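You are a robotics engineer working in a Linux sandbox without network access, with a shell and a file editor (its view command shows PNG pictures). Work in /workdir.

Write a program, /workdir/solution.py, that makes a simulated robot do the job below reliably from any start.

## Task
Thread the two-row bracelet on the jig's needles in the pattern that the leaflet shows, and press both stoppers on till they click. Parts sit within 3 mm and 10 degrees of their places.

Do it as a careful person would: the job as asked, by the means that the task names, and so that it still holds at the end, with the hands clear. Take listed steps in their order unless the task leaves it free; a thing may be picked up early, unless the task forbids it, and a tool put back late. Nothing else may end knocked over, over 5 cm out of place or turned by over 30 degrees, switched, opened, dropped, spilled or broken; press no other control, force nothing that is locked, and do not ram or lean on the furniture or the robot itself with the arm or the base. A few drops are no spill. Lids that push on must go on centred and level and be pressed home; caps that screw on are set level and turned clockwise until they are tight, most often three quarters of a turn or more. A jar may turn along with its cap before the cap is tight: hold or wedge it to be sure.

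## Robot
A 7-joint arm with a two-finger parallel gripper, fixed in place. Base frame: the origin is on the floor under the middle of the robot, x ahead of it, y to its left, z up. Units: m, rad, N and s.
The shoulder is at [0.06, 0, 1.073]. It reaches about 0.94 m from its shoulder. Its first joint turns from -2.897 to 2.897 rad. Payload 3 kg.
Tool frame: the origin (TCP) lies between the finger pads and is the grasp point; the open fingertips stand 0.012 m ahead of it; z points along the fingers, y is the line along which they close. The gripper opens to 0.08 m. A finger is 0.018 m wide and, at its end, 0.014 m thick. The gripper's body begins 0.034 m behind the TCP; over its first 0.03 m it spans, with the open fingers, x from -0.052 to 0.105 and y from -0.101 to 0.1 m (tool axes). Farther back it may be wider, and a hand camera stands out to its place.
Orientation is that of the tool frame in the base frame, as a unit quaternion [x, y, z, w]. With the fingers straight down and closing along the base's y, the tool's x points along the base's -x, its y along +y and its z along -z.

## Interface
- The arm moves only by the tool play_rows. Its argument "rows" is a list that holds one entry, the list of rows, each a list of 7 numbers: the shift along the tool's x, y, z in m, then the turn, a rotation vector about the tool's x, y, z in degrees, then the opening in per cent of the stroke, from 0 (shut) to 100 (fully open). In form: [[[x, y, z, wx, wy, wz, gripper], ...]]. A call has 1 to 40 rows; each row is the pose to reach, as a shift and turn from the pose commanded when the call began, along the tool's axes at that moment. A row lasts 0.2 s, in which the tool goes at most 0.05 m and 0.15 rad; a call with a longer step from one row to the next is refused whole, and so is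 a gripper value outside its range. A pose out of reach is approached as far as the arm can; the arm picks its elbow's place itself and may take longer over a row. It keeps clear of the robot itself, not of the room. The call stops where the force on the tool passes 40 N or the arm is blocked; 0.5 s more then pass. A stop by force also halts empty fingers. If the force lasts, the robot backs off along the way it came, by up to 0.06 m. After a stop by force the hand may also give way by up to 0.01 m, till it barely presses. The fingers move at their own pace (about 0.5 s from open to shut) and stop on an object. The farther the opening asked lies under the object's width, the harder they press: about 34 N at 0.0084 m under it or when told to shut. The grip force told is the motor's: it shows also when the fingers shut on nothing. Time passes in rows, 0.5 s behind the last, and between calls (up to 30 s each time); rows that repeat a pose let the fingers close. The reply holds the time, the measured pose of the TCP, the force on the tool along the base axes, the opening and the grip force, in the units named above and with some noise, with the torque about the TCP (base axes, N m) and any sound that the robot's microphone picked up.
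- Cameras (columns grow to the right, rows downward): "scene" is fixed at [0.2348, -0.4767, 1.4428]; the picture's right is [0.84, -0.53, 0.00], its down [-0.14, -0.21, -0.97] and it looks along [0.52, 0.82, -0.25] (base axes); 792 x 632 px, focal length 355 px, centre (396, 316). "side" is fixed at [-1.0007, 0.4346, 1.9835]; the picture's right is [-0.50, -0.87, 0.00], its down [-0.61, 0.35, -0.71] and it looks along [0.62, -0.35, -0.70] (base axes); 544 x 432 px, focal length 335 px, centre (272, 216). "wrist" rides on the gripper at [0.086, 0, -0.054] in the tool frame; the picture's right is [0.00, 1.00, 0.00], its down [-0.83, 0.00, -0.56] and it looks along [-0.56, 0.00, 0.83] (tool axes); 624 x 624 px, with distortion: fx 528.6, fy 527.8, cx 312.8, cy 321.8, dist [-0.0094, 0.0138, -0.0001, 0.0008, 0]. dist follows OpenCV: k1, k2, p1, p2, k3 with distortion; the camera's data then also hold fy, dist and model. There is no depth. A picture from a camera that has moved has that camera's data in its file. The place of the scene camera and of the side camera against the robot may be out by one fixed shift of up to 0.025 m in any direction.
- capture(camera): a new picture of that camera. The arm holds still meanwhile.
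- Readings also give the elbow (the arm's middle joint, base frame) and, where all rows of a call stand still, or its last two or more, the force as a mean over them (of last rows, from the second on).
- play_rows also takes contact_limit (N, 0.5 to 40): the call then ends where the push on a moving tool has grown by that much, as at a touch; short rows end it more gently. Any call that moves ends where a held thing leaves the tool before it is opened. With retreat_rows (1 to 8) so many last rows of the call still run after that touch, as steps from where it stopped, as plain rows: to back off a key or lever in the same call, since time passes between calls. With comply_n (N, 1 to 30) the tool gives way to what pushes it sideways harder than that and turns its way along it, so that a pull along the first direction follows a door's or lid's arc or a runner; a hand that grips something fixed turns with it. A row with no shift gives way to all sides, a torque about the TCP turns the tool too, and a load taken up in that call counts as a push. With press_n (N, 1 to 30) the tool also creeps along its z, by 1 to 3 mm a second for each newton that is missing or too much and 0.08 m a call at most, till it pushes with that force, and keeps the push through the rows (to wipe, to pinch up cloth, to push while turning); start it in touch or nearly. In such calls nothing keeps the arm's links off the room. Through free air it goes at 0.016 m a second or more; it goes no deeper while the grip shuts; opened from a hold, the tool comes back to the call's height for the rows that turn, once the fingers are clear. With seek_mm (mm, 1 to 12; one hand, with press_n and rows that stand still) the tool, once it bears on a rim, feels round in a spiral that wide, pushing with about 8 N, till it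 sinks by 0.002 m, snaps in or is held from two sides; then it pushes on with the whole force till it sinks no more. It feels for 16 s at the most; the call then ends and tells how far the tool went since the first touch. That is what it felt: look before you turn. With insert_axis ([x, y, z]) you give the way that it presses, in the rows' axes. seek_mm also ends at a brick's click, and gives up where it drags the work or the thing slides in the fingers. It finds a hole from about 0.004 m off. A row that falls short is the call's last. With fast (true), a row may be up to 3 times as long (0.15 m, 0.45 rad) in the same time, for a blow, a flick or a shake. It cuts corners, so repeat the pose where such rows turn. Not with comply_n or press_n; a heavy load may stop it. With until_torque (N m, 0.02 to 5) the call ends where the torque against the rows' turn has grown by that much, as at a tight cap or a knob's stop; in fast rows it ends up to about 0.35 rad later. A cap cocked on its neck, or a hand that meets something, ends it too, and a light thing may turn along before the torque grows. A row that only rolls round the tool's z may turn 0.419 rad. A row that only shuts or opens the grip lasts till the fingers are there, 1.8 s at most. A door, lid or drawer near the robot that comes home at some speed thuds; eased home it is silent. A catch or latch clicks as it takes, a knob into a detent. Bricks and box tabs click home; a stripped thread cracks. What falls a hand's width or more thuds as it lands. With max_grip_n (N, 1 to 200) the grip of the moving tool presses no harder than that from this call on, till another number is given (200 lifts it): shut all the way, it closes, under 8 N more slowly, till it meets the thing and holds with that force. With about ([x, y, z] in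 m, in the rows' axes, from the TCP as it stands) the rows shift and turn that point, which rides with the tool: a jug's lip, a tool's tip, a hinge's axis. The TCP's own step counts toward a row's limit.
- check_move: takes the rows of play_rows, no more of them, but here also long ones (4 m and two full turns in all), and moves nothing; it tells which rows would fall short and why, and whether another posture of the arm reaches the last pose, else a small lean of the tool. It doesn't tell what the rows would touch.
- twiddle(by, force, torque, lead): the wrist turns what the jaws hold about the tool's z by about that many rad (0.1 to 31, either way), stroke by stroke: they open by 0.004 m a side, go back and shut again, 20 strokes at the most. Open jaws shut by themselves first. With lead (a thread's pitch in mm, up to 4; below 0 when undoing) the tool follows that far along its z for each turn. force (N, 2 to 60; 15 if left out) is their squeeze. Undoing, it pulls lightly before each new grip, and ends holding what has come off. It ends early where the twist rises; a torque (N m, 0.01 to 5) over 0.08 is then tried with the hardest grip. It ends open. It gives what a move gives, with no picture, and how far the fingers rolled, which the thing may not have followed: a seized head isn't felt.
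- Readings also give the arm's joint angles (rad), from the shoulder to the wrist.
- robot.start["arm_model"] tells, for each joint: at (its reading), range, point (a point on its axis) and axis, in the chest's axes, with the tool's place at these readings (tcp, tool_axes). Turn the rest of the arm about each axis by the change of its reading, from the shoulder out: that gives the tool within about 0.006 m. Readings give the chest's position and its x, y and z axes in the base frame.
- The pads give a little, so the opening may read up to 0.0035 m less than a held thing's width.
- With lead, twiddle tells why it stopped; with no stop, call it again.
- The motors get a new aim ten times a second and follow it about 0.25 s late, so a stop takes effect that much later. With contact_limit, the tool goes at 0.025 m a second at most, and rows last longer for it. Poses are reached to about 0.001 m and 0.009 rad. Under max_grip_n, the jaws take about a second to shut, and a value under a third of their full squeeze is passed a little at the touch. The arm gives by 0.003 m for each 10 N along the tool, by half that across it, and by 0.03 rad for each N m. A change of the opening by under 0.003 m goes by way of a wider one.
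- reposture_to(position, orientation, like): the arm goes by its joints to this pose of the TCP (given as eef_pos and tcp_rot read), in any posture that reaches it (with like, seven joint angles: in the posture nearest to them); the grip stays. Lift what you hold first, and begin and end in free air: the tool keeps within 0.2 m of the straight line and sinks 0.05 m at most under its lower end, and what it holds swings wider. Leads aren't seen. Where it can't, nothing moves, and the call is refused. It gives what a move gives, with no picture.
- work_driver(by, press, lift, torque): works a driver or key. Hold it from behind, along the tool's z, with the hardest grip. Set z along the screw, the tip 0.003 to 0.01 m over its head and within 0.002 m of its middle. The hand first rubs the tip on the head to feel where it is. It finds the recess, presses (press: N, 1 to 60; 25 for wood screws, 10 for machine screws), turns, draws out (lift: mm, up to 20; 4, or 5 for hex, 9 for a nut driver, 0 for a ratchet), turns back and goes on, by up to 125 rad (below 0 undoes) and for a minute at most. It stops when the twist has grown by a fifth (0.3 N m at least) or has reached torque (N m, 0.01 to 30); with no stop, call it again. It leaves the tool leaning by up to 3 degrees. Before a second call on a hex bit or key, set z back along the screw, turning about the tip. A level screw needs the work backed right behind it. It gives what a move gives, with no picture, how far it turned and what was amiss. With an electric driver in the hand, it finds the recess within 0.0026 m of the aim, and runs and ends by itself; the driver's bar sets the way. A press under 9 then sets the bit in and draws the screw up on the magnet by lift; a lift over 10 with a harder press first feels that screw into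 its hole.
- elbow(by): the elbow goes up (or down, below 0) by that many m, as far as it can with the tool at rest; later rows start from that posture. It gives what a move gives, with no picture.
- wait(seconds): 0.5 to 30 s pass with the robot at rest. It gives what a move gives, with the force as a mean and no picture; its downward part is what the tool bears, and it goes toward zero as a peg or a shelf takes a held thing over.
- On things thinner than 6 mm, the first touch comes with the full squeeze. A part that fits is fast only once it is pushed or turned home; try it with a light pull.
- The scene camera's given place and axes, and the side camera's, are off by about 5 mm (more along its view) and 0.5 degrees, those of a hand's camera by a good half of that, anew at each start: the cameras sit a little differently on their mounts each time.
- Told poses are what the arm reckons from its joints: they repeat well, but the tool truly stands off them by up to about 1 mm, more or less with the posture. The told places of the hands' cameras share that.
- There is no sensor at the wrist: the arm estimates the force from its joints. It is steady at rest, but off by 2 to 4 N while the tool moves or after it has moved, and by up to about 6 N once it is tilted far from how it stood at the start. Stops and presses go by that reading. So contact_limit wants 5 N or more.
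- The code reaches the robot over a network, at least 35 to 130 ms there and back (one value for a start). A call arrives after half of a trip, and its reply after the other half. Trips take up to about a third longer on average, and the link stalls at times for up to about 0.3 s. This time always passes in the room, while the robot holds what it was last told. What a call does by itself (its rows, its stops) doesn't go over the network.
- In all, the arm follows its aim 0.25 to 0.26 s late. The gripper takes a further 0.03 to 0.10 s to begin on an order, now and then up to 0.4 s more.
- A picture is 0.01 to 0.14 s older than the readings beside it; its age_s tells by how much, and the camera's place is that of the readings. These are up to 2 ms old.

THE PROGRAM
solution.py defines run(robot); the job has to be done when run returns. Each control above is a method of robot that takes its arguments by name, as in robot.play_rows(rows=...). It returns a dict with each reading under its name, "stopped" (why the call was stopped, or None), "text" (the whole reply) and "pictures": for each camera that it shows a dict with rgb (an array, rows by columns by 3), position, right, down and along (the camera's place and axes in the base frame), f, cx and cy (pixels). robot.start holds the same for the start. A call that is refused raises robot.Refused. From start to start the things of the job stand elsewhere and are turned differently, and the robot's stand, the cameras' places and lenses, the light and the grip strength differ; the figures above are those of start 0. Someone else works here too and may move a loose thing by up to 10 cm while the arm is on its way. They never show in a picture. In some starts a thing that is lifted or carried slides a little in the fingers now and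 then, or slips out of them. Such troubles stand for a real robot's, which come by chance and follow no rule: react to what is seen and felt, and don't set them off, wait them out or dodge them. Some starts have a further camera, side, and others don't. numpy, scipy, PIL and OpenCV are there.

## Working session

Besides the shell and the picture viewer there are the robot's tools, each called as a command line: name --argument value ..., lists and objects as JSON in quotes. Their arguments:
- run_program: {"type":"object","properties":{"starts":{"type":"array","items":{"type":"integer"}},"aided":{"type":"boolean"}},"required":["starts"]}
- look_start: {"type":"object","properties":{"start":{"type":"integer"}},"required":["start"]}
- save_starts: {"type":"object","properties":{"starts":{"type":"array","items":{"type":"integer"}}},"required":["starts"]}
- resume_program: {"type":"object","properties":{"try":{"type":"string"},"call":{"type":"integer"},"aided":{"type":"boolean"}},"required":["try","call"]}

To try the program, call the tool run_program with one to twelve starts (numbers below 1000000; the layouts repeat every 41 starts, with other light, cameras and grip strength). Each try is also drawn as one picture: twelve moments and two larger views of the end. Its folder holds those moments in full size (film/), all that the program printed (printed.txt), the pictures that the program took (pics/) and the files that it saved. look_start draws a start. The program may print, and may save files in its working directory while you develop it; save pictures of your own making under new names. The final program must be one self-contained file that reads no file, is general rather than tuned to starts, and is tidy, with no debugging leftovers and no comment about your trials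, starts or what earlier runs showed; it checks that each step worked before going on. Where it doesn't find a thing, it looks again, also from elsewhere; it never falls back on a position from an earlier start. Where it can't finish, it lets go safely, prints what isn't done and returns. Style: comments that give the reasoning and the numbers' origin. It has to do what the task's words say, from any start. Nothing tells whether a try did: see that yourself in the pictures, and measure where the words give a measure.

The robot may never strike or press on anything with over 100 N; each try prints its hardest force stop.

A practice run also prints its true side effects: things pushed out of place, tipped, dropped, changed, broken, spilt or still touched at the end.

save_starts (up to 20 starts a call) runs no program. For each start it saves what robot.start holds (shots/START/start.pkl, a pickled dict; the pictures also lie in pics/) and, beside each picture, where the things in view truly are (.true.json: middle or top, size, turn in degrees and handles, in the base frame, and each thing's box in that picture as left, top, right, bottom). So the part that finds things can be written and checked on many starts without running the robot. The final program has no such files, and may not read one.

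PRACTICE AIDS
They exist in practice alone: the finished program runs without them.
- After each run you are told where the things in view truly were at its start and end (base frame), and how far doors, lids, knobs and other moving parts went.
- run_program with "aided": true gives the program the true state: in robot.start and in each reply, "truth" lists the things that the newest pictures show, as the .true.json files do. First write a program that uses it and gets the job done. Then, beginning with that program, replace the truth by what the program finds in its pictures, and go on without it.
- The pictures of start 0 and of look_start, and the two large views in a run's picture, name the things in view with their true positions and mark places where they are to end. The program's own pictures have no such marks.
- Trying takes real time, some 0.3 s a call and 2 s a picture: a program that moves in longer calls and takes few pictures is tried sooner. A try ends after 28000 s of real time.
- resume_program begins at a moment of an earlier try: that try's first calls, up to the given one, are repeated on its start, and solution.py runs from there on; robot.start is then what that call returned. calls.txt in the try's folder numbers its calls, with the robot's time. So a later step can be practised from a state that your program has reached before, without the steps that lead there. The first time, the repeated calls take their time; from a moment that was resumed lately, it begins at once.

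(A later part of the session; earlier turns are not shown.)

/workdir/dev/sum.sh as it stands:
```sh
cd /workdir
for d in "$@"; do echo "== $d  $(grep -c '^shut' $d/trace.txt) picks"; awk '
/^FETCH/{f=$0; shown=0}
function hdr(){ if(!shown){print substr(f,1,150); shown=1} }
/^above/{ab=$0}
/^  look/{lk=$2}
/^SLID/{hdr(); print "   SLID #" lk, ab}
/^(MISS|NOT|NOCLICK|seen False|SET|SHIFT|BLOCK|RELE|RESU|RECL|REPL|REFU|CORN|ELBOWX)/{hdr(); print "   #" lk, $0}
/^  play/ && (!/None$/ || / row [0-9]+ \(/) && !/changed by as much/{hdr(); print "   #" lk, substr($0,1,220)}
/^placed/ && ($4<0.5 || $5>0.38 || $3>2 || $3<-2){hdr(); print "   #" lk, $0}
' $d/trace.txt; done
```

run_program --starts '[124,125,126,127,128,129,130,131,132,133,134,135]' --aided true

```text
start 124: the program ran to its end; ended at 651 s after 472 calls; force stops 0; side effects: none; picture: runs/045_start124/film.png
truly, at the start (base frame, m): end bar middle [0.625, -0.138, 0.749], turned 135.0 degrees; teal barrel bead middle [0.676, 0.417, 0.747], turned 156.0 degrees; cream barrel bead middle [0.487, -0.018, 0.747], turned -112.0 degrees; spacer bar middle [0.566, -0.232, 0.748], turned 93.0 degrees; cream barrel bead middle [0.583, 0.516, 0.747], turned -50.0 degrees; orange barrel bead middle [0.446, 0.1, 0.747], turned -177.0 degrees; spacer bar middle [0.405, 0.028, 0.744], turned -70.0 degrees; orange barrel bead middle [0.677, 0.51, 0.747], turned -104.0 degrees; teal barrel bead middle [0.585, 0.376, 0.751], turned -175.0 degrees; teal barrel bead middle [0.504, 0.095, 0.747], turned -45.0 degrees; orange barrel bead middle [0.445, 0.268, 0.747], turned -114.0 degrees; spacer bar middle [0.438, -0.1, 0.744], turned 115.0 degrees; orange barrel bead middle [0.432, 0.144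, 0.747], turned -173.0 degrees; cream barrel bead middle [0.447, 0.207, 0.747], turned 70.0 degrees; spacer bar middle [0.441, -0.191, 0.744], turned 83.0 degrees; cream barrel bead middle [0.41, 0.341, 0.747], turned -166.0 degrees
truly, at the end (base frame, m): end bar middle [0.573, 0.07, 0.765], turned 90.0 degrees; teal barrel bead middle [0.574, 0.081, 0.838], turned -150.0 degrees; cream barrel bead middle [0.574, 0.08, 0.8], turned -112.0 degrees; spacer bar middle [0.574, 0.071, 0.789], turned 90.0 degrees; cream barrel bead middle [0.573, 0.061, 0.861], turned -8.0 degrees; orange barrel bead middle [0.573, 0.081, 0.823], turned 158.0 degrees; spacer bar middle [0.574, 0.07, 0.849], turned -90.0 degrees; orange barrel bead middle [0.574, 0.08, 0.861], turned -67.0 degrees; teal barrel bead middle [0.573, 0.081, 0.777], turned -172.0 degrees; teal barrel bead middle [0.574, 0.06, 0.883], turned 77.0 degrees; orange barrel bead middle [0.574, 0.061, 0.838], turned 158.0 degrees; spacer bar middle [0.573, 0.07, 0.872], turned 90.0 degrees; orange barrel bead middle [0.574, 0.06, 0.8], turned -173.0 degrees; cream barrel bead middle [0.573, 0.08, 0.883], turned 157.0 degrees; spacer bar middle [0.574, 0.071, 0.811], turned 90.0 degrees; cream barrel bead middle [0.574, 0.061, 0.777], turned -171.0 degrees
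The bracelet is threaded as the leaflet shows, and both stoppers have clicked.

start 125: the program ran to its end; ended at 759 s after 521 calls; force stops 0; side effects: none; picture: runs/045_start125/film.png
truly, at the start (base frame, m): end bar middle [0.519, 0.338, 0.749], turned 5.0 degrees; teal barrel bead middle [0.257, 0.453, 0.747], turned -123.0 degrees; cream barrel bead middle [0.108, 0.473, 0.747], turned 88.0 degrees; spacer bar middle [0.301, 0.375, 0.744], turned 50.0 degrees; cream barrel bead middle [0.301, 0.643, 0.747], turned -51.0 degrees; orange barrel bead middle [-0.039, 0.641, 0.747], turned 176.0 degrees; spacer bar middle [0.312, 0.284, 0.744], turned -169.0 degrees; orange barrel bead middle [0.223, 0.541, 0.751], turned -96.0 degrees; teal barrel bead middle [0.023, 0.724, 0.747], turned -42.0 degrees; orange barrel bead middle [0.023, 0.568, 0.747], turned 128.0 degrees; spacer bar middle [0.582, 0.311, 0.748], turned 117.0 degrees; orange barrel bead middle [0.217, 0.411, 0.747], turned -44.0 degrees; cream barrel bead middle [0.32, 0.581, 0.747], turned -87.0 degrees; spacer bar middle [0.662, 0.379, 0.744], turned 128.0 degrees; cream barrel bead middle [0.167, 0.716, 0.751], turned 55.0 degrees; teal barrel bead middle [0.075, 0.714, 0.751], turned 77.0 degrees
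truly, at the end (base frame, m): end bar middle [0.355, 0.456, 0.765], turned -43.0 degrees; teal barrel bead middle [0.363, 0.449, 0.823], turned -133.0 degrees; cream barrel bead middle [0.363, 0.449, 0.777], turned 88.0 degrees; spacer bar middle [0.356, 0.456, 0.811], turned 135.0 degrees; cream barrel bead middle [0.349, 0.463, 0.8], turned 24.0 degrees; orange barrel bead middle [0.349, 0.462, 0.823], turned 175.0 degrees; spacer bar middle [0.356, 0.455, 0.789], turned 135.0 degrees; orange barrel bead middle [0.363, 0.449, 0.8], turned -96.0 degrees; teal barrel bead middle [0.349, 0.464, 0.777], turned -42.0 degrees; teal barrel bead middle [0.363, 0.449, 0.883], turned -103.0 degrees; orange barrel bead middle [0.363, 0.449, 0.838], turned 125.0 degrees; spacer bar middle [0.357, 0.456, 0.872], turned 134.0 degrees; orange barrel bead middle [0.349, 0.463, 0.861], turned -37.0 degrees; cream barrel bead middle [0.349, 0.463, 0.883], turned -87.0 degrees; spacer bar middle [0.355, 0.456, 0.849], turned 133.0 degrees; cream barrel bead middle [0.363, 0.449, 0.861], turned -35.0 degrees
The bracelet is threaded as the leaflet shows, and both stoppers have clicked.

start 126: the program ran to its end; ended at 755 s after 494 calls; force stops 0; side effects: none; picture: runs/045_start126/film.png
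truly, at the start (base frame, m): end bar middle [0.465, -0.296, 0.745], turned -81.0 degrees; teal barrel bead middle [0.632, 0.473, 0.747], turned 165.0 degrees; cream barrel bead middle [0.629, 0.118, 0.747], turned 7.0 degrees; spacer bar middle [0.614, -0.055, 0.744], turned -36.0 degrees; cream barrel bead middle [0.526, 0.088, 0.747], turned -92.0 degrees; orange barrel bead middle [0.614, 0.211, 0.751], turned -17.0 degrees; spacer bar middle [0.553, 0.015, 0.744], turned 63.0 degrees; orange barrel bead middle [0.665, 0.238, 0.751], turned -59.0 degrees; teal barrel bead middle [0.69, 0.479, 0.747], turned -5.0 degrees; teal barrel bead middle [0.522, 0.335, 0.751], turned 129.0 degrees; orange barrel bead middle [0.466, 0.42, 0.747], turned 10.0 degrees; spacer bar middle [0.464, 0.006, 0.744], turned 48.0 degrees; orange barrel bead middle [0.486, 0.126, 0.747], turned 65.0 degrees; cream barrel bead middle [0.455, 0.356, 0.747], turned 9.0 degrees; spacer bar middle [0.659, -0.246, 0.748], turned 149.0 degrees; cream barrel bead middle [0.463, 0.07, 0.747], turned -9.0 degrees
truly, at the end (base frame, m): end bar middle [0.61, 0.035, 0.765], turned -90.0 degrees; teal barrel bead middle [0.609, 0.025, 0.823], turned -175.0 degrees; cream barrel bead middle [0.61, 0.046, 0.883], turned -13.0 degrees; spacer bar middle [0.609, 0.036, 0.849], turned -91.0 degrees; cream barrel bead middle [0.61, 0.046, 0.8], turned -112.0 degrees; orange barrel bead middle [0.609, 0.046, 0.823], turned -20.0 degrees; spacer bar middle [0.61, 0.035, 0.872], turned 91.0 degrees; orange barrel bead middle [0.609, 0.045, 0.861], turned -151.0 degrees; teal barrel bead middle [0.609, 0.025, 0.883], turned 40.0 degrees; teal barrel bead middle [0.61, 0.045, 0.838], turned 50.0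 degrees; orange barrel bead middle [0.609, 0.026, 0.838], turned -33.0 degrees; spacer bar middle [0.61, 0.036, 0.789], turned 90.0 degrees; orange barrel bead middle [0.61, 0.026, 0.8], turned 65.0 degrees; cream barrel bead middle [0.61, 0.025, 0.861], turned 10.0 degrees; spacer bar middle [0.609, 0.036, 0.811], turned 92.0 degrees; cream barrel bead middle [0.609, 0.026, 0.777], turned -14.0 degrees
The bracelet is threaded as the leaflet shows, and both stoppers have clicked.

start 127: the program ran to its end; ended at 397 s after 231 calls; force stops 1, the hardest at 40 N; side effects: none; picture: runs/045_start127/film.png
truly, at the start (base frame, m): end bar middle [0.396, 0.324, 0.745], turned 85.0 degrees; cream barrel bead middle [0.342, 0.475, 0.747], turned -30.0 degrees; spacer bar middle [0.519, 0.263, 0.748], turned 64.0 degrees; spacer bar middle [0.699, 0.314, 0.744], turned 98.0 degrees; teal barrel bead middle [0.331, 0.315, 0.747], turned 133.0 degrees; spacer bar middle [0.629, 0.339, 0.744], turned -141.0 degrees; spacer bar middle [0.291, 0.373, 0.744], turned -139.0 degrees; end bar middle [0.388, 0.25, 0.745], turned 9.0 degrees; bead stopper middle [0.664, 0.039, 0.747], turned -39.0 degrees; bead stopper middle [0.537, 0.179, 0.751], turned -148.0 degrees; barrel bead tray middle [0.208, 0.575, 0.745], turned -45.0 degrees; leaflet middle [0.606, 0.606, 0.873], turned -45.0 degrees; two-hole bar tray middle [0.591, 0.192, 0.745], turned -45.0 degrees
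truly, at the end (base frame, m): end bar middle [0.389, 0.25, 0.755], turned 171.0 degrees; teal barrel bead middle [0.175, 0.408, 0.747], turned 4.0 degrees; cream barrel bead middle [0.342, 0.475, 0.747], turned -30.0 degrees; spacer bar middle [0.519, 0.263, 0.748], turned 64.0 degrees; spacer bar middle [0.699, 0.314, 0.744], turned 98.0 degrees; teal barrel bead middle [0.331, 0.315, 0.747], turned 133.0 degrees; orange barrel bead middle [0.356, 0.61, 0.747], turned -10.0 degrees; spacer bar middle [0.629, 0.339, 0.744], turned -141.0 degrees; spacer bar middle [0.291, 0.373, 0.744], turned -139.0 degrees; cream barrel bead middle [0.224, 0.39, 0.747], turned -106.0 degrees; end bar middle [0.399, 0.25, 0.745], turned 178.0 degrees; bead stopper middle [0.664, 0.039, 0.747], turned -39.0 degrees; bead stopper middle [0.537, 0.179, 0.751], turned -148.0 degrees; pink barrel bead middle [0.242, 0.541, 0.751], turned -45.0 degrees; leaflet middle [0.606, 0.606, 0.873], turned -45.0 degrees; blue barrel bead middle [0.245, 0.612, 0.751], turned -45.0 degrees
Not done: the leaflet's steps from number 2 on, because no end part could be picked up

start 128: the program ran to its end; ended at 811 s after 530 calls; force stops 0; side effects: none; picture: runs/045_start128/film.png
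truly, at the start (base frame, m): end bar middle [0.345, -0.043, 0.745], turned 118.0 degrees; teal barrel bead middle [0.599, 0.684, 0.747], turned -36.0 degrees; cream barrel bead middle [0.432, 0.327, 0.747], turned 147.0 degrees; spacer bar middle [0.389, 0.258, 0.744], turned -155.0 degrees; cream barrel bead middle [0.513, 0.354, 0.747], turned 77.0 degrees; orange barrel bead middle [0.346, 0.286, 0.747], turned -12.0 degrees; spacer bar middle [0.557, -0.148, 0.744], turned 4.0 degrees; orange barrel bead middle [0.655, 0.568, 0.747], turned 14.0 degrees; teal barrel bead middle [0.454, 0.369, 0.747], turned 111.0 degrees; teal barrel bead middle [0.343, 0.57, 0.747], turned -44.0 degrees; orange barrel bead middle [0.373, 0.364, 0.747], turned -140.0 degrees; spacer bar middle [0.339, 0.032, 0.744], turned -40.0 degrees; orange barrel bead middle [0.337, 0.474, 0.747], turned 66.0 degrees; cream barrel bead middle [0.359, 0.729, 0.747], turned 9.0 degrees; spacer bar middle [0.639, 0.053, 0.744], turned 144.0 degrees; cream barrel bead middle [0.64, 0.49, 0.747], turned 43.0 degrees
truly, at the end (base frame, m): end bar middle [0.503, 0.282, 0.896], turned 91.0 degrees; teal barrel bead middle [0.503, 0.293, 0.838], turned 28.0 degrees; cream barrel bead middle [0.503, 0.273, 0.861], turned -102.0 degrees; spacer bar middle [0.504, 0.284, 0.789], turned -90.0 degrees; cream barrel bead middle [0.503, 0.293, 0.883], turned 58.0 degrees; orange barrel bead middle [0.503, 0.294, 0.823], turned -10.0 degrees; spacer bar middle [0.504, 0.283, 0.872], turned 90.0 degrees; orange barrel bead middle [0.503, 0.293, 0.861], turned -80.0 degrees; teal barrel bead middle [0.502, 0.292, 0.777], turned 128.0 degrees; teal barrel bead middle [0.503, 0.272, 0.883], turned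 -43.0 degrees; orange barrel bead middle [0.504, 0.273, 0.8], turned -139.0 degrees; spacer bar middle [0.503, 0.282, 0.849], turned 90.0 degrees; orange barrel bead middle [0.503, 0.273, 0.838], turned 67.0 degrees; cream barrel bead middle [0.503, 0.292, 0.8], turned 9.0 degrees; spacer bar middle [0.503, 0.283, 0.811], turned 90.0 degrees; cream barrel bead middle [0.504, 0.272, 0.777], turned 133.0 degrees
The bracelet is threaded as the leaflet shows, and both stoppers have clicked.

start 129: the program ran to its end; ended at 732 s after 528 calls; force stops 0; side effects: none; picture: runs/045_start129/film.png
truly, at the start (base frame, m): end bar middle [0.634, 0.367, 0.745], turned -172.0 degrees; spacer bar middle [0.332, 0.28, 0.744], turned 34.0 degrees; cream barrel bead middle [0.151, 0.443, 0.747], turned -132.0 degrees; orange barrel bead middle [0.19, 0.449, 0.747], turned -25.0 degrees; spacer bar middle [0.295, 0.342, 0.744], turned -109.0 degrees; teal barrel bead middle [0.269, 0.442, 0.747], turned 47.0 degrees; teal barrel bead middle [0.22, 0.389, 0.747], turned -89.0 degrees; spacer bar middle [0.559, 0.397, 0.744], turned -30.0 degrees; spacer bar middle [0.285, 0.4, 0.744], turned 164.0 degrees; end bar middle [0.351, 0.33, 0.745], turned -145.0 degrees; bead stopper middle [0.443, 0.27, 0.751], turned 123.0 degrees; bead stopper middle [0.506, 0.08, 0.747], turned -35.0 degrees; two-hole bar tray middle [0.526, 0.255, 0.745], turned -44.0 degrees
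truly, at the end (base frame, m): end bar middle [0.356, 0.455, 0.896], turned 135.0 degrees; teal barrel bead middle [0.363, 0.449, 0.823], turned -141.0 degrees; cream barrel bead middle [0.348, 0.463, 0.883], turned -113.0 degrees; spacer bar middle [0.356, 0.456, 0.811], turned -45.0 degrees; cream barrel bead middle [0.363, 0.448, 0.777], turned -129.0 degrees; orange barrel bead middle [0.349, 0.463, 0.823], turned -21.0 degrees; spacer bar middle [0.356, 0.456, 0.789], turned -44.0 degrees; orange barrel bead middle [0.349, 0.463, 0.861], turned -17.0 degrees; teal barrel bead middle [0.363, 0.449, 0.883], turned 160.0 degrees; teal barrel bead middle [0.349, 0.463, 0.777], turned -89.0 degrees; orange barrel bead middle [0.363, 0.449, 0.838], turned 149.0 degrees; spacer bar middle [0.356, 0.455, 0.872], turned -44.0 degrees; orange barrel bead middle [0.364, 0.449, 0.8], turned -96.0 degrees; cream barrel bead middle [0.364, 0.449, 0.861], turned -144.0 degrees; spacer bar middle [0.357, 0.456, 0.849], turned 135.0 degrees; cream barrel bead middle [0.349, 0.463, 0.8], turned -93.0 degrees
The bracelet is threaded as the leaflet shows, and both stoppers have clicked.

start 130: the program ran to its end; ended at 682 s after 486 calls; force stops 0; side effects: none; picture: runs/045_start130/film.png
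truly, at the start (base frame, m): end bar middle [0.18, -0.642, 0.749], turned 141.0 degrees; teal barrel bead middle [0.677, -0.064, 0.747], turned 149.0 degrees; cream barrel bead middle [0.462, -0.11, 0.747], turned 95.0 degrees; spacer bar middle [0.344, -0.472, 0.744], turned 146.0 degrees; cream barrel bead middle [0.623, -0.123, 0.751], turned 17.0 degrees; orange barrel bead middle [0.786, -0.172, 0.747], turned 67.0 degrees; spacer bar middle [0.277, -0.765, 0.744], turned -57.0 degrees; orange barrel bead middle [0.434, -0.273, 0.747], turned 86.0 degrees; teal barrel bead middle [0.358, -0.318, 0.747], turned -26.0 degrees; teal barrel bead middle [0.339, -0.375, 0.747], turned 136.0 degrees; orange barrel bead middle [0.589, -0.002, 0.747], turned 0.0 degrees; spacer bar middle [0.274, -0.37, 0.744], turned 171.0 degrees; orange barrel bead middle [0.688, -0.321, 0.747], turned 16.0 degrees; cream barrel bead middle [0.3, -0.305, 0.747], turned 22.0 degrees; spacer bar middle [0.153, -0.428, 0.744], turned 70.0 degrees; cream barrel bead middle [0.405, -0.334, 0.747], turned 134.0 degrees
truly, at the end (base frame, m): end bar middle [0.406, -0.405, 0.896], turned -135.0 degrees; teal barrel bead middle [0.413, -0.398, 0.777], turned 149.0 degrees; cream barrel bead middle [0.413, -0.399, 0.8], turned 95.0 degrees; spacer bar middle [0.407, -0.406, 0.849], turned 45.0 degrees; cream barrel bead middle [0.399, -0.412, 0.777], turned 17.0 degrees; orange barrel bead middle [0.413, -0.398, 0.861], turned 111.0 degrees; spacer bar middle [0.405, -0.406, 0.872], turned 45.0 degrees; orange barrel bead middle [0.398, -0.412, 0.838], turned 85.0 degrees; teal barrel bead middle [0.413, -0.398, 0.838], turned 46.0 degrees; teal barrel bead middle [0.399, -0.412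, 0.883], turned -145.0 degrees; orange barrel bead middle [0.399, -0.412, 0.8], turned 0.0 degrees; spacer bar middle [0.405, -0.406, 0.811], turned -134.0 degrees; orange barrel bead middle [0.414, -0.399, 0.823], turned 0.0 degrees; cream barrel bead middle [0.399, -0.412, 0.861], turned 22.0 degrees; spacer bar middle [0.406, -0.405, 0.789], turned 45.0 degrees; cream barrel bead middle [0.414, -0.398, 0.883], turned -121.0 degrees
The bracelet is threaded as the leaflet shows, and both stoppers have clicked.

start 131: the program ran to its end; ended at 752 s after 506 calls; force stops 1, the hardest at 40 N; side effects: none; picture: runs/045_start131/film.png
truly, at the start (base frame, m): end bar middle [0.523, 0.388, 0.745], turned -152.0 degrees; spacer bar middle [0.208, 0.397, 0.744], turned 133.0 degrees; cream barrel bead middle [0.248, 0.327, 0.747], turned -125.0 degrees; orange barrel bead middle [0.173, 0.476, 0.747], turned 162.0 degrees; spacer bar middle [0.147, 0.33, 0.744], turned 179.0 degrees; teal barrel bead middle [0.203, 0.284, 0.747], turned -90.0 degrees; orange barrel bead middle [0.206, 0.662, 0.747], turned 124.0 degrees; spacer bar middle [0.478, 0.216, 0.748], turned -10.0 degrees; spacer bar middle [0.504, 0.159, 0.748], turned 165.0 degrees; cream barrel bead middle [0.144, 0.394, 0.747], turned 40.0 degrees; teal barrel bead middle [0.19, 0.521, 0.747], turned -158.0 degrees; end bar middle [0.513, 0.267, 0.749], turned 136.0 degrees; bead stopper middle [0.323, 0.177, 0.747], turned 39.0 degrees; bead stopper middle [0.301, 0.213, 0.747], turned -101.0 degrees; barrel bead tray middle [0.058, 0.625, 0.745], turned -45.0 degrees; leaflet middle [0.456, 0.656, 0.873], turned -45.0 degrees
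truly, at the end (base frame, m): end bar middle [0.257, 0.456, 0.896], turned 135.0 degrees; teal barrel bead middle [0.249, 0.462, 0.777], turned -80.0 degrees; cream barrel bead middle [0.263, 0.448, 0.777], turned -129.0 degrees; spacer bar middle [0.256, 0.456, 0.872], turned 135.0 degrees; cream barrel bead middle [0.262, 0.449, 0.861], turned -119.0 degrees; orange barrel bead middle [0.262, 0.449, 0.838], turned 166.0 degrees; spacer bar middle [0.256, 0.456, 0.849], turned 135.0 degrees; orange barrel bead middle [0.263, 0.448, 0.8], turned 61.0 degrees; teal barrel bead middle [0.263, 0.449, 0.883], turned -132.0 degrees; teal barrel bead middle [0.263, 0.449, 0.823], turned -90.0 degrees; orange barrel bead middle [0.249, 0.464, 0.823], turned -176.0 degrees; spacer bar middle [0.256, 0.455, 0.789], turned -44.0 degrees; orange barrel bead middle [0.248, 0.463, 0.861], turned 154.0 degrees; cream barrel bead middle [0.249, 0.462, 0.8], turned 39.0 degrees; spacer bar middle [0.256, 0.456, 0.811], turned 135.0 degrees; cream barrel bead middle [0.249, 0.463, 0.883], turned 10.0 degrees
The bracelet is threaded as the leaflet shows, and both stoppers have clicked.

start 132: the program ran to its end; ended at 703 s after 500 calls; force stops 0; side effects: none; picture: runs/045_start132/film.png
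truly, at the start (base frame, m): end bar middle [0.26, -0.403, 0.749], turned 17.0 degrees; teal barrel bead middle [0.857, -0.021, 0.747], turned -153.0 degrees; cream barrel bead middle [0.523, 0.037, 0.747], turned -90.0 degrees; spacer bar middle [0.237, -0.262, 0.744], turned 134.0 degrees; cream barrel bead middle [0.3, -0.187, 0.747], turned 128.0 degrees; orange barrel bead middle [0.77, 0.055, 0.751], turned -165.0 degrees; spacer bar middle [0.36, -0.576, 0.744], turned 55.0 degrees; orange barrel bead middle [0.781, -0.084, 0.747], turned -67.0 degrees; teal barrel bead middle [0.827, 0.074, 0.747], turned 101.0 degrees; teal barrel bead middle [0.664, 0.083, 0.751], turned 71.0 degrees; orange barrel bead middle [0.507, -0.073, 0.747], turned -162.0 degrees; spacer bar middle [0.428, -0.485, 0.744], turned -119.0 degrees; orange barrel bead middle [0.569, -0.164, 0.747], turned 14.0 degrees; cream barrel bead middle [0.361, -0.124, 0.747], turned 132.0 degrees; spacer bar middle [0.404, -0.105, 0.744], turned 92.0 degrees; cream barrel bead middle [0.731, 0.085, 0.751], turned -44.0 degrees
truly, at the end (base frame, m): end bar middle [0.506, -0.206, 0.765], turned 45.0 degrees; teal barrel bead middle [0.513, -0.199, 0.838], turned -123.0 degrees; cream barrel bead middle [0.513, -0.199, 0.8], turned -85.0 degrees; spacer bar middle [0.505, -0.206, 0.812], turned -135.0 degrees; cream barrel bead middle [0.512, -0.199, 0.884], turned 149.0 degrees; orange barrel bead middle [0.499, -0.213, 0.8], turned -164.0 degrees; spacer bar middle [0.506, -0.206, 0.872], turned -136.0 degrees; orange barrel bead middle [0.513, -0.199, 0.823], turned -67.0 degrees; teal barrel bead middle [0.514, -0.199, 0.777], turned 114.0 degrees; teal barrel bead middle [0.498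, -0.212, 0.884], turned 101.0 degrees; orange barrel bead middle [0.499, -0.213, 0.838], turned -161.0 degrees; spacer bar middle [0.506, -0.205, 0.849], turned -135.0 degrees; orange barrel bead middle [0.513, -0.198, 0.861], turned 11.0 degrees; cream barrel bead middle [0.498, -0.213, 0.861], turned 132.0 degrees; spacer bar middle [0.505, -0.205, 0.789], turned 45.0 degrees; cream barrel bead middle [0.499, -0.213, 0.777], turned -20.0 degrees
The bracelet is threaded as the leaflet shows, and both stoppers have clicked.

start 133: the program ran to its end; ended at 673 s after 476 calls; force stops 0; side effects: none; picture: runs/045_start133/film.png
truly, at the start (base frame, m): end bar middle [0.577, -0.27, 0.749], turned 107.0 degrees; teal barrel bead middle [0.459, 0.055, 0.747], turned -150.0 degrees; cream barrel bead middle [0.457, 0.359, 0.751], turned -108.0 degrees; spacer bar middle [0.56, -0.213, 0.748], turned -28.0 degrees; cream barrel bead middle [0.583, 0.333, 0.751], turned -39.0 degrees; orange barrel bead middle [0.403, 0.415, 0.747], turned -104.0 degrees; spacer bar middle [0.518, -0.081, 0.744], turned -113.0 degrees; orange barrel bead middle [0.496, 0.176, 0.751], turned 42.0 degrees; teal barrel bead middle [0.507, 0.11, 0.747], turned -147.0 degrees; teal barrel bead middle [0.632, 0.449, 0.747], turned 114.0 degrees; orange barrel bead middle [0.557, 0.124, 0.747], turned 41.0 degrees; spacer bar middle [0.453, -0.051, 0.744], turned 39.0 degrees; orange barrel bead middle [0.638, 0.262, 0.747], turned -180.0 degrees; cream barrel bead middle [0.432, 0.46, 0.747], turned 87.0 degrees; spacer bar middle [0.386, 0.056, 0.744], turned -27.0 degrees; cream barrel bead middle [0.406, 0.155, 0.747], turned 154.0 degrees
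truly, at the end (base frame, m): end bar middle [0.539, 0.036, 0.765], turned 90.0 degrees; teal barrel bead middle [0.538, 0.046, 0.838], turned -56.0 degrees; cream barrel bead middle [0.539, 0.026, 0.861], turned -172.0 degrees; spacer bar middle [0.538, 0.035, 0.849], turned -91.0 degrees; cream barrel bead middle [0.539, 0.045, 0.883], turned 35.0 degrees; orange barrel bead middle [0.538, 0.025, 0.8], turned -167.0 degrees; spacer bar middle [0.539, 0.035, 0.789], turned -90.0 degrees; orange barrel bead middle [0.538, 0.025, 0.838], turned 40.0 degrees; teal barrel bead middle [0.539, 0.026, 0.883], turned -137.0 degrees; orange barrel bead middle [0.539, 0.046, 0.861], turned 11.0 degrees; spacer bar middle [0.539, 0.035, 0.811], turned 90.0 degrees; orange barrel bead middle [0.539, 0.045, 0.823], turned -115.0 degrees; cream barrel bead middle [0.538, 0.025, 0.777], turned 84.0 degrees; spacer bar middle [0.539, 0.035, 0.872], turned -90.0 degrees; cream barrel bead middle [0.538, 0.046, 0.8], turned 174.0 degrees; teal barrel bead middle [0.539, 0.045, 0.777], turned -129.0 degrees
The bracelet is threaded as the leaflet shows, and both stoppers have clicked.

start 134: the program ran to its end; ended at 750 s after 502 calls; force stops 1, the hardest at 40 N; side effects: none; picture: runs/045_start134/film.png
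truly, at the start (base frame, m): end bar middle [0.412, -0.128, 0.745], turned 2.0 degrees; teal barrel bead middle [0.484, 0.521, 0.751], turned 175.0 degrees; cream barrel bead middle [0.427, 0.339, 0.747], turned 16.0 degrees; spacer bar middle [0.596, -0.288, 0.744], turned -33.0 degrees; cream barrel bead middle [0.67, 0.373, 0.747], turned -18.0 degrees; orange barrel bead middle [0.429, 0.252, 0.747], turned 14.0 degrees; spacer bar middle [0.695, -0.057, 0.744], turned -118.0 degrees; orange barrel bead middle [0.445, 0.436, 0.747], turned 62.0 degrees; teal barrel bead middle [0.666, 0.57, 0.747], turned -129.0 degrees; teal barrel bead middle [0.482, 0.325, 0.751], turned 95.0 degrees; orange barrel bead middle [0.626, 0.324, 0.751], turned 104.0 degrees; spacer bar middle [0.638, -0.103, 0.748], turned 83.0 degrees; orange barrel bead middle [0.516, 0.094, 0.747], turned 0.0 degrees; cream barrel bead middle [0.453, 0.221, 0.747], turned 115.0 degrees; spacer bar middle [0.491, -0.123, 0.748], turned 68.0 degrees; cream barrel bead middle [0.718, 0.389, 0.747], turned 113.0 degrees
truly, at the end (base frame, m): end bar middle [0.573, 0.142, 0.765], turned 90.0 degrees; teal barrel bead middle [0.574, 0.132, 0.884], turned 175.0 degrees; cream barrel bead middle [0.574, 0.151, 0.8], turned -27.0 degrees; spacer bar middle [0.574, 0.141, 0.872], turned 89.0 degrees; cream barrel bead middle [0.573, 0.131, 0.861], turned 52.0 degrees; orange barrel bead middle [0.574, 0.132, 0.8], turned 8.0 degrees; spacer bar middle [0.574, 0.141, 0.789], turned -91.0 degrees; orange barrel bead middle [0.574, 0.152, 0.823], turned 140.0 degrees; teal barrel bead middle [0.574, 0.152, 0.838], turned -84.0 degrees; teal barrel bead middle [0.574, 0.132, 0.823], turned -174.0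 degrees; orange barrel bead middle [0.574, 0.132, 0.838], turned -165.0 degrees; spacer bar middle [0.573, 0.142, 0.849], turned 90.0 degrees; orange barrel bead middle [0.573, 0.152, 0.861], turned 75.0 degrees; cream barrel bead middle [0.574, 0.132, 0.777], turned 113.0 degrees; spacer bar middle [0.574, 0.142, 0.812], turned -90.0 degrees; cream barrel bead middle [0.574, 0.152, 0.884], turned -142.0 degrees
The bracelet is threaded as the leaflet shows, and both stoppers have clicked.

start 135: the program ran to its end; ended at 713 s after 484 calls; force stops 0; side effects: none; picture: runs/045_start135/film.png
truly, at the start (base frame, m): end bar middle [0.674, -0.27, 0.745], turned 81.0 degrees; teal barrel bead middle [0.569, 0.136, 0.747], turned 107.0 degrees; spacer bar middle [0.417, -0.067, 0.744], turned 5.0 degrees; spacer bar middle [0.443, 0.079, 0.744], turned 146.0 degrees; orange barrel bead middle [0.492, 0.112, 0.747], turned -114.0 degrees; spacer bar middle [0.56, -0.255, 0.748], turned -52.0 degrees; spacer bar middle [0.46, -0.009, 0.744], turned 167.0 degrees; end bar middle [0.392, -0.021, 0.745], turned 35.0 degrees; bead stopper middle [0.528, -0.397, 0.747], turned -177.0 degrees; bead stopper middle [0.689, -0.174, 0.747], turned -37.0 degrees; two-hole bar tray middle [0.521, -0.236, 0.745], turned -92.0 degrees; leaflet middle [0.822, 0.036, 0.873], turned -90.0 degrees
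truly, at the end (base frame, m): end bar middle [0.539, 0.035, 0.896], turned 90.0 degrees; teal barrel bead middle [0.539, 0.026, 0.883], turned 93.0 degrees; cream barrel bead middle [0.538, 0.026, 0.777], turned -39.0 degrees; spacer bar middle [0.539, 0.036, 0.811], turned 90.0 degrees; cream barrel bead middle [0.539, 0.046, 0.8], turned -110.0 degrees; orange barrel bead middle [0.539, 0.046, 0.823], turned -123.0 degrees; spacer bar middle [0.538, 0.036, 0.849], turned -90.0 degrees; orange barrel bead middle [0.538, 0.025, 0.838], turned -111.0 degrees; teal barrel bead middle [0.538, 0.026, 0.823], turned -95.0 degrees; teal barrel bead middle [0.539, 0.045, 0.838], turned -161.0 degrees; orange barrel bead middle [0.538, 0.026, 0.8], turned -46.0 degrees; spacer bar middle [0.539, 0.035, 0.789], turned -90.0 degrees; orange barrel bead middle [0.539, 0.046, 0.861], turned -155.0 degrees; cream barrel bead middle [0.538, 0.026, 0.861], turned 163.0 degrees; spacer bar middle [0.539, 0.035, 0.872], turned 90.0 degrees; cream barrel bead middle [0.539, 0.046, 0.883], turned 158.0 degrees
The bracelet is threaded as the leaflet shows, and both stoppers have clicked.
```

```bash
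cd /workdir; sh dev/sum.sh runs/045_* 2>&1 | grep -v '^FETCH\|SLID' | cut -c1-170 | head -70
```

```text
== runs/045_start124  20 picks
== runs/045_start125  20 picks
   #79 BLOCK gone [-0.    0.12 -0.13] 0.02
   #80 seen False [-129.98   66.45    7.43] 0.93 0.9 True
   #80 RESURVEY orange
   #97 SHIFT spacer [  57.52 -262.63    8.  ] [-30.   0.   0.]
== runs/045_start126  20 picks
   #28 BLOCK gone [-0.   -1.07  0.34] 0.03
   #88 SHIFT spacer [-55.85 -20.06   4.  ] [-47.63 -27.5    0.  ]
== runs/045_start127  0 picks
   #18 BLOCK 3.1
   #19 BLOCK 3.4
   #20 BLOCK 3.4
   #21   play 7 [397.1 323.9 750. ] [ 0.8 -0.7 -3.5] [0.4, 1.3, -1.4] 0.0262 114.1   stopped in row 7: the force on the tool passed its limit at 40 N (the readings are fr
   #21 BLOCK 3.5
   #22 BLOCK 3.2
   #22 RESURVEY end
   #30 BLOCK 3.3
   #30 SHIFT end [-65.01 -51.21   5.  ] [-30.   0.   0.]
   #31 seen False [-65.01 -51.21   5.  ] 0.9 0.91 True
   #31 SHIFT end [-122.15  -98.06    5.  ] [ 0. 30.  0.]
   #34 BLOCK 3.2
   #34 SHIFT end [-120.53 -100.27    5.  ] [-15.    25.98   0.  ]
   #35 seen False [-120.53 -100.27    5.  ] 0.51 0.75 True
   #35 RESURVEY end
   #43 seen False [-124.05  -99.81    5.  ] 0.93 0.93 True
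   #43 RESURVEY end
   #51 seen False [-125.19 -100.56    5.  ] 0.78 0.93 True
   #51 RESURVEY end
   #59 seen False [-125.87  -97.62    5.  ] 0.88 0.92 True
   #59 RESURVEY end
   #67 seen False [-123.85  -99.49    5.  ] 0.92 0.93 True
== runs/045_start128  20 picks
   #23 BLOCK gone [-0.    0.11  0.34] 0.01
   #63 SHIFT teal [ 99.26 401.08   7.43] [ -0. -90.   0.]
   #65 seen False [ 99.26 324.58   7.43] 0.89 0.92 True
   #65 RESURVEY teal
   #102 SHIFT cream [10.61 72.11  7.43] [15.   25.98  0.  ]
== runs/045_start129  21 picks
   #20   play 19 [357.1 455.  933.5] [85.4 91.2 -6.4] [0.1, 0.4, -2.9] 0.0 88.9   stopped in row 7: the held thing left the tool; the commanded pose is now the measured o
   #20 RELEASED by itself end
   #67 placed orange 0.7 0.79 0.39
   #84 BLOCK gone [-0.    0.4   0.16] 0.06
   #100 seen False [ 101.85 -185.26    4.  ] 0.9 0.8 True
== runs/045_start130  20 picks
   #117 MISS 0.0 0.2
== runs/045_start131  20 picks

   #1   play 9 [ 529.9  530.3 1043. ] [3.1 1.8 1.3] [-0.2, -0.4, -1.5] 0.0799 13.8  row 9 (row 9: the arm is stretched; short by 0.004 m and 0.0 rad) None
   #1   play 1 [ 529.9  530.3 1043. ] [4.2 0.8 1.1] [-1.2, 0.2, -0.9] 0.0799 15.8  row 1 (row 1: the arm is stretched; short by 0.004 m and 0.0 rad) None
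   #1   play 1 [ 529.9  530.3 1043. ] [3.5 0.5 1.1] [-0.5, 0.7, -0.7] 0.0799 17.7  row 1 (row 1: the arm is stretched; short by 0.004 m and 0.0 rad) None
   #116 CORNERED [2.857, -0.796, -1.614, 2.306, -0.962, 1.051, -0.511]
   #116   play 12 [ 261.   468.7 1080.7] [-15.1   1.9  52.6] [0.6, -0.3, -1.1] 0.013 692.4  row 7 (row 7: joint 1 at its end (1 is at the shoulder); short by 0.005 m and 
   #122   play 1 [262.9 449.1 919.4] [1.  0.4 0.2] [0.0, 1.0, -0.9] 0.018 742.8   stopped in row 1: the force on the tool passed its limit at 40 N (the readings are from 
== runs/045_start132  20 picks
   #65 BLOCK gone [ 0.   -0.72 -0.13] 0.1
   #101 seen False [-92.14 316.22  11.43] 0.89 0.96 True
== runs/045_start133  20 picks
   #46 placed orange 0.2 0.81 0.44
   #56 placed orange -0.0 0.85 0.46
   #81 placed orange -0.0 0.82 0.43
== runs/045_start134  20 picks
   #18 BLOCK gone [-0.   -0.67 -0.28] 0.0
   #98 SHIFT teal [-89.52 379.51  11.43] [ 15.   -25.98   0.  ]
   #106 seen False [-102.14  -72.13    5.  ] 0.82 0.91 True
   #115   play 1 [573.8 151.  919.7] [ 1.1 -0.   0.3] [-4.3, 0.3, 0.5] 0.017 708.9   stopped in row 1: the force on the tool passed its limit at 40 N (the readings are fr
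== runs/045_start135  20 picks
   #43 BLOCK gone [-0.   -0.35 -0.45] 0.03
```

```bash
cd /workdir; sed -n '1,400p' runs/045_start127/trace.txt | grep -n -v '^new\|^lost' | sed -n '1,12p' | cut -c1-170; grep '^jig' runs/045_start127/trace.txt; awk '/^FETCH/{p++} p>=1 && p<=2' runs/045_start127/trace.txt | cut -c1-210
```

```text
1:REPOSTURE [0.492, -0.422, 0.037, 2.224, 0.021, 1.48, 0.049] None
2:  play 4 [ 434.7  116.5 1170. ] [-0.4 -0.6 -0.3] [0.3, 0.2, -0.2] 0.08 3.3   None
3:  look 0 search [0.379, -0.438, -0.066, 2.236, -0.019, 1.48, 0.061]
4:  play 8 [ 289.3  344.7 1170. ] [ 0.7  0.9 -0.3] [-1.3, 1.5, 0.2] 0.08 7.5   None
5:  look 1 search [0.672, -0.384, 0.258, 2.176, 0.103, 1.48, 0.016]
6:  play 5 [ 409.2  409.1 1058.9] [-0.4 -0.2 -0.8] [-1.0, 1.3, -0.6] 0.08 11.2   None
7:  look 2 search [0.618, 0.201, 0.255, 1.803, -0.017, 1.489, 0.096]
8:  play 4 [ 407.   406.6 1104.5] [ 0.2  0.5 -0.5] [0.0, 1.0, -0.5] 0.08 13.7   None
9:  look 3 cal [0.616, 0.168, 0.26, 1.726, -0.014, 1.604, 0.099]
10:  play 6 [407.  406.6 959.5] [ 0.5  0.2 -0.5] [-0.1, 0.0, -1.2] 0.08 16.7   None
11:  look 4 cal [0.602, 0.108, 0.262, 2.246, -0.031, 0.789, 0.099]
12:  play 11 [407.  406.6 959.5] [0.3 0.5 0.4] [-1.6, -2.1, -1.0] 0.08 20.7   None
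jig [0.41 0.41 0.74] 44.66878192171672 0.4440999916435923 [5, 5, 5, 5, 5, 5, 5, 5, 5]
FETCH end [-121.77  -98.54    5.  ] yaw=54 pitch=0 skew=0 w=14 aside=0.0 lift=0 slack=6.0 gap=19.0 body=31 reach=54 cost=0.3
  play 25 [390.4 250.5 850. ] [ 0.4 -0.7  0.7] [-1.2, 1.3, -0.7] 0.0262 78.3   None
  look 18 end_look [0.592, 0.079, 0.056, 2.681, -0.007, 0.38, -2.637]
seen True [-121.99  -97.82    5.  ] 0.82 0.95 True
plan yaw=54 pitch=0 skew=0 w=14 aside=0.0 lift=0 slack=6.0 gap=19.4 body=39 reach=54 cost=0.3
  play 2 [389.7 250.8 772. ] [ 0.5  0.2 -0. ] [1.0, 0.1, -0.1] 0.0262 80.9   None
  play 7 [389.7 250.8 750. ] [ 0.9 -0.  -3.1] [-1.3, -0.7, 1.6] 0.026 83.0   stopped in row 7: the force on the tool changed by as much as was asked; the commanded pose now lies on the row's line, as far along 
BLOCK 3.1
FETCH end [-64.3 -50.9   5. ] yaw=-50 pitch=0 skew=0 w=14 aside=0.0 lift=0 slack=6.0 gap=4.6 body=21 reach=156 cost=0.5
  play 23 [397.7 324.8 850. ] [-0.4  0.3 -0.4] [-0.7, 0.1, 0.7] 0.0262 88.7   None
  look 19 end_look [0.511, 0.195, 0.239, 2.503, -0.103, 0.456, -0.641]
seen True [-65.17 -51.3    5.  ] 0.89 0.93 True
plan yaw=-50 pitch=0 skew=0 w=14 aside=0.0 lift=0 slack=6.0 gap=5.7 body=22 reach=155 cost=0.4
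  play 2 [397.4 323.9 772. ] [ 0.1 -0.1  0.3] [0.5, 0.0, -1.3] 0.0262 91.6   None
  play 7 [397.4 323.9 750. ] [ 0.1 -0.5 -3.4] [0.0, 1.5, -0.8] 0.0262 93.8   stopped in row 7: the force on the tool changed by as much as was asked; the commanded pose now lies on the row's line, as far along 
BLOCK 3.4
```

```bash
cd /workdir && wc -l src/*.py && ls runs | tail -20 && cat dev/calcheck.py
```

```text
  285 src/a_base.py
  166 src/b_see.py
  190 src/c_room.py
   41 src/d_leaf.py
  100 src/e_find.py
  244 src/f_plan.py
  127 src/g_arm.py
  482 src/h_job.py
 1635 total
044_start105
044_start106
044_start107
044_start108
044_start109
044_start123
044_start86
044_start99
045_start124
045_start125
045_start126
045_start127
045_start128
045_start129
045_start130
045_start131
045_start132
045_start133
045_start134
045_start135
exec(open('dev/load.py').read())
from multiprocessing import Pool
def one(run):
    L=log(run)
    se=[r for t,r in L if t=='search']; cal=[r for t,r in L if t=='cal']
    if len(cal)<9: return None
    out=[]
    rng=np.random.default_rng(int(run.split('start')[1]))
    for trial in range(3):
        err=np.eye(4) if trial==0 else pose(rng.normal(0,2*MM,3),Rotation.from_rotvec(rng.normal(0,0.004,3)).as_matrix())
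        def mk(r,fix):
            v=View(r['pictures']['wrist'],np.eye(4)); v.told=v.told@err; v.frame=v.told@fix; return v
        jig=spot_jig(mk(se[-2],np.eye(4)))
        if jig is None: out.append('nojig'); continue
        fix=np.eye(4); S=[]
        for r in cal:
            v=mk(r,fix); S.append((v,mark_pixels(v,jig)))
            jig,fix,miss=fit_jig(S,jig,True)
        c1=''.join(str(int(np.isfinite(m[:,0]).sum())) for _,m in S); j1,f1,m1=jig,fix,miss
        for v,_ in S: v.frame=v.told@fix
        S=[(v,mark_pixels(v,jig)) for v,_ in S]
        jig,fix,miss=fit_jig(S,jig,True)
        c2=''.join(str(int(np.isfinite(m[:,0]).sum())) for _,m in S)
        tot=err@fix
        out.append(f"{c1} {m1:.2f} {c2} {miss:.2f} d={np.linalg.norm(j1[:3,3]-jig[:3,3])*1e3:.2f}"+(f" fix={tot[:3,3]*1e3} {np.degrees(Rotation.from_matrix(tot[:3,:3]).as_rotvec())} z={jig[2,3]*1e3:.1f}" if trial==0 else ''))
    return run[5:]+' '+' | '.join(out)
with Pool(6) as p:
    for o in p.imap(one,sys.argv[1:]):
        if o: print(o)
```

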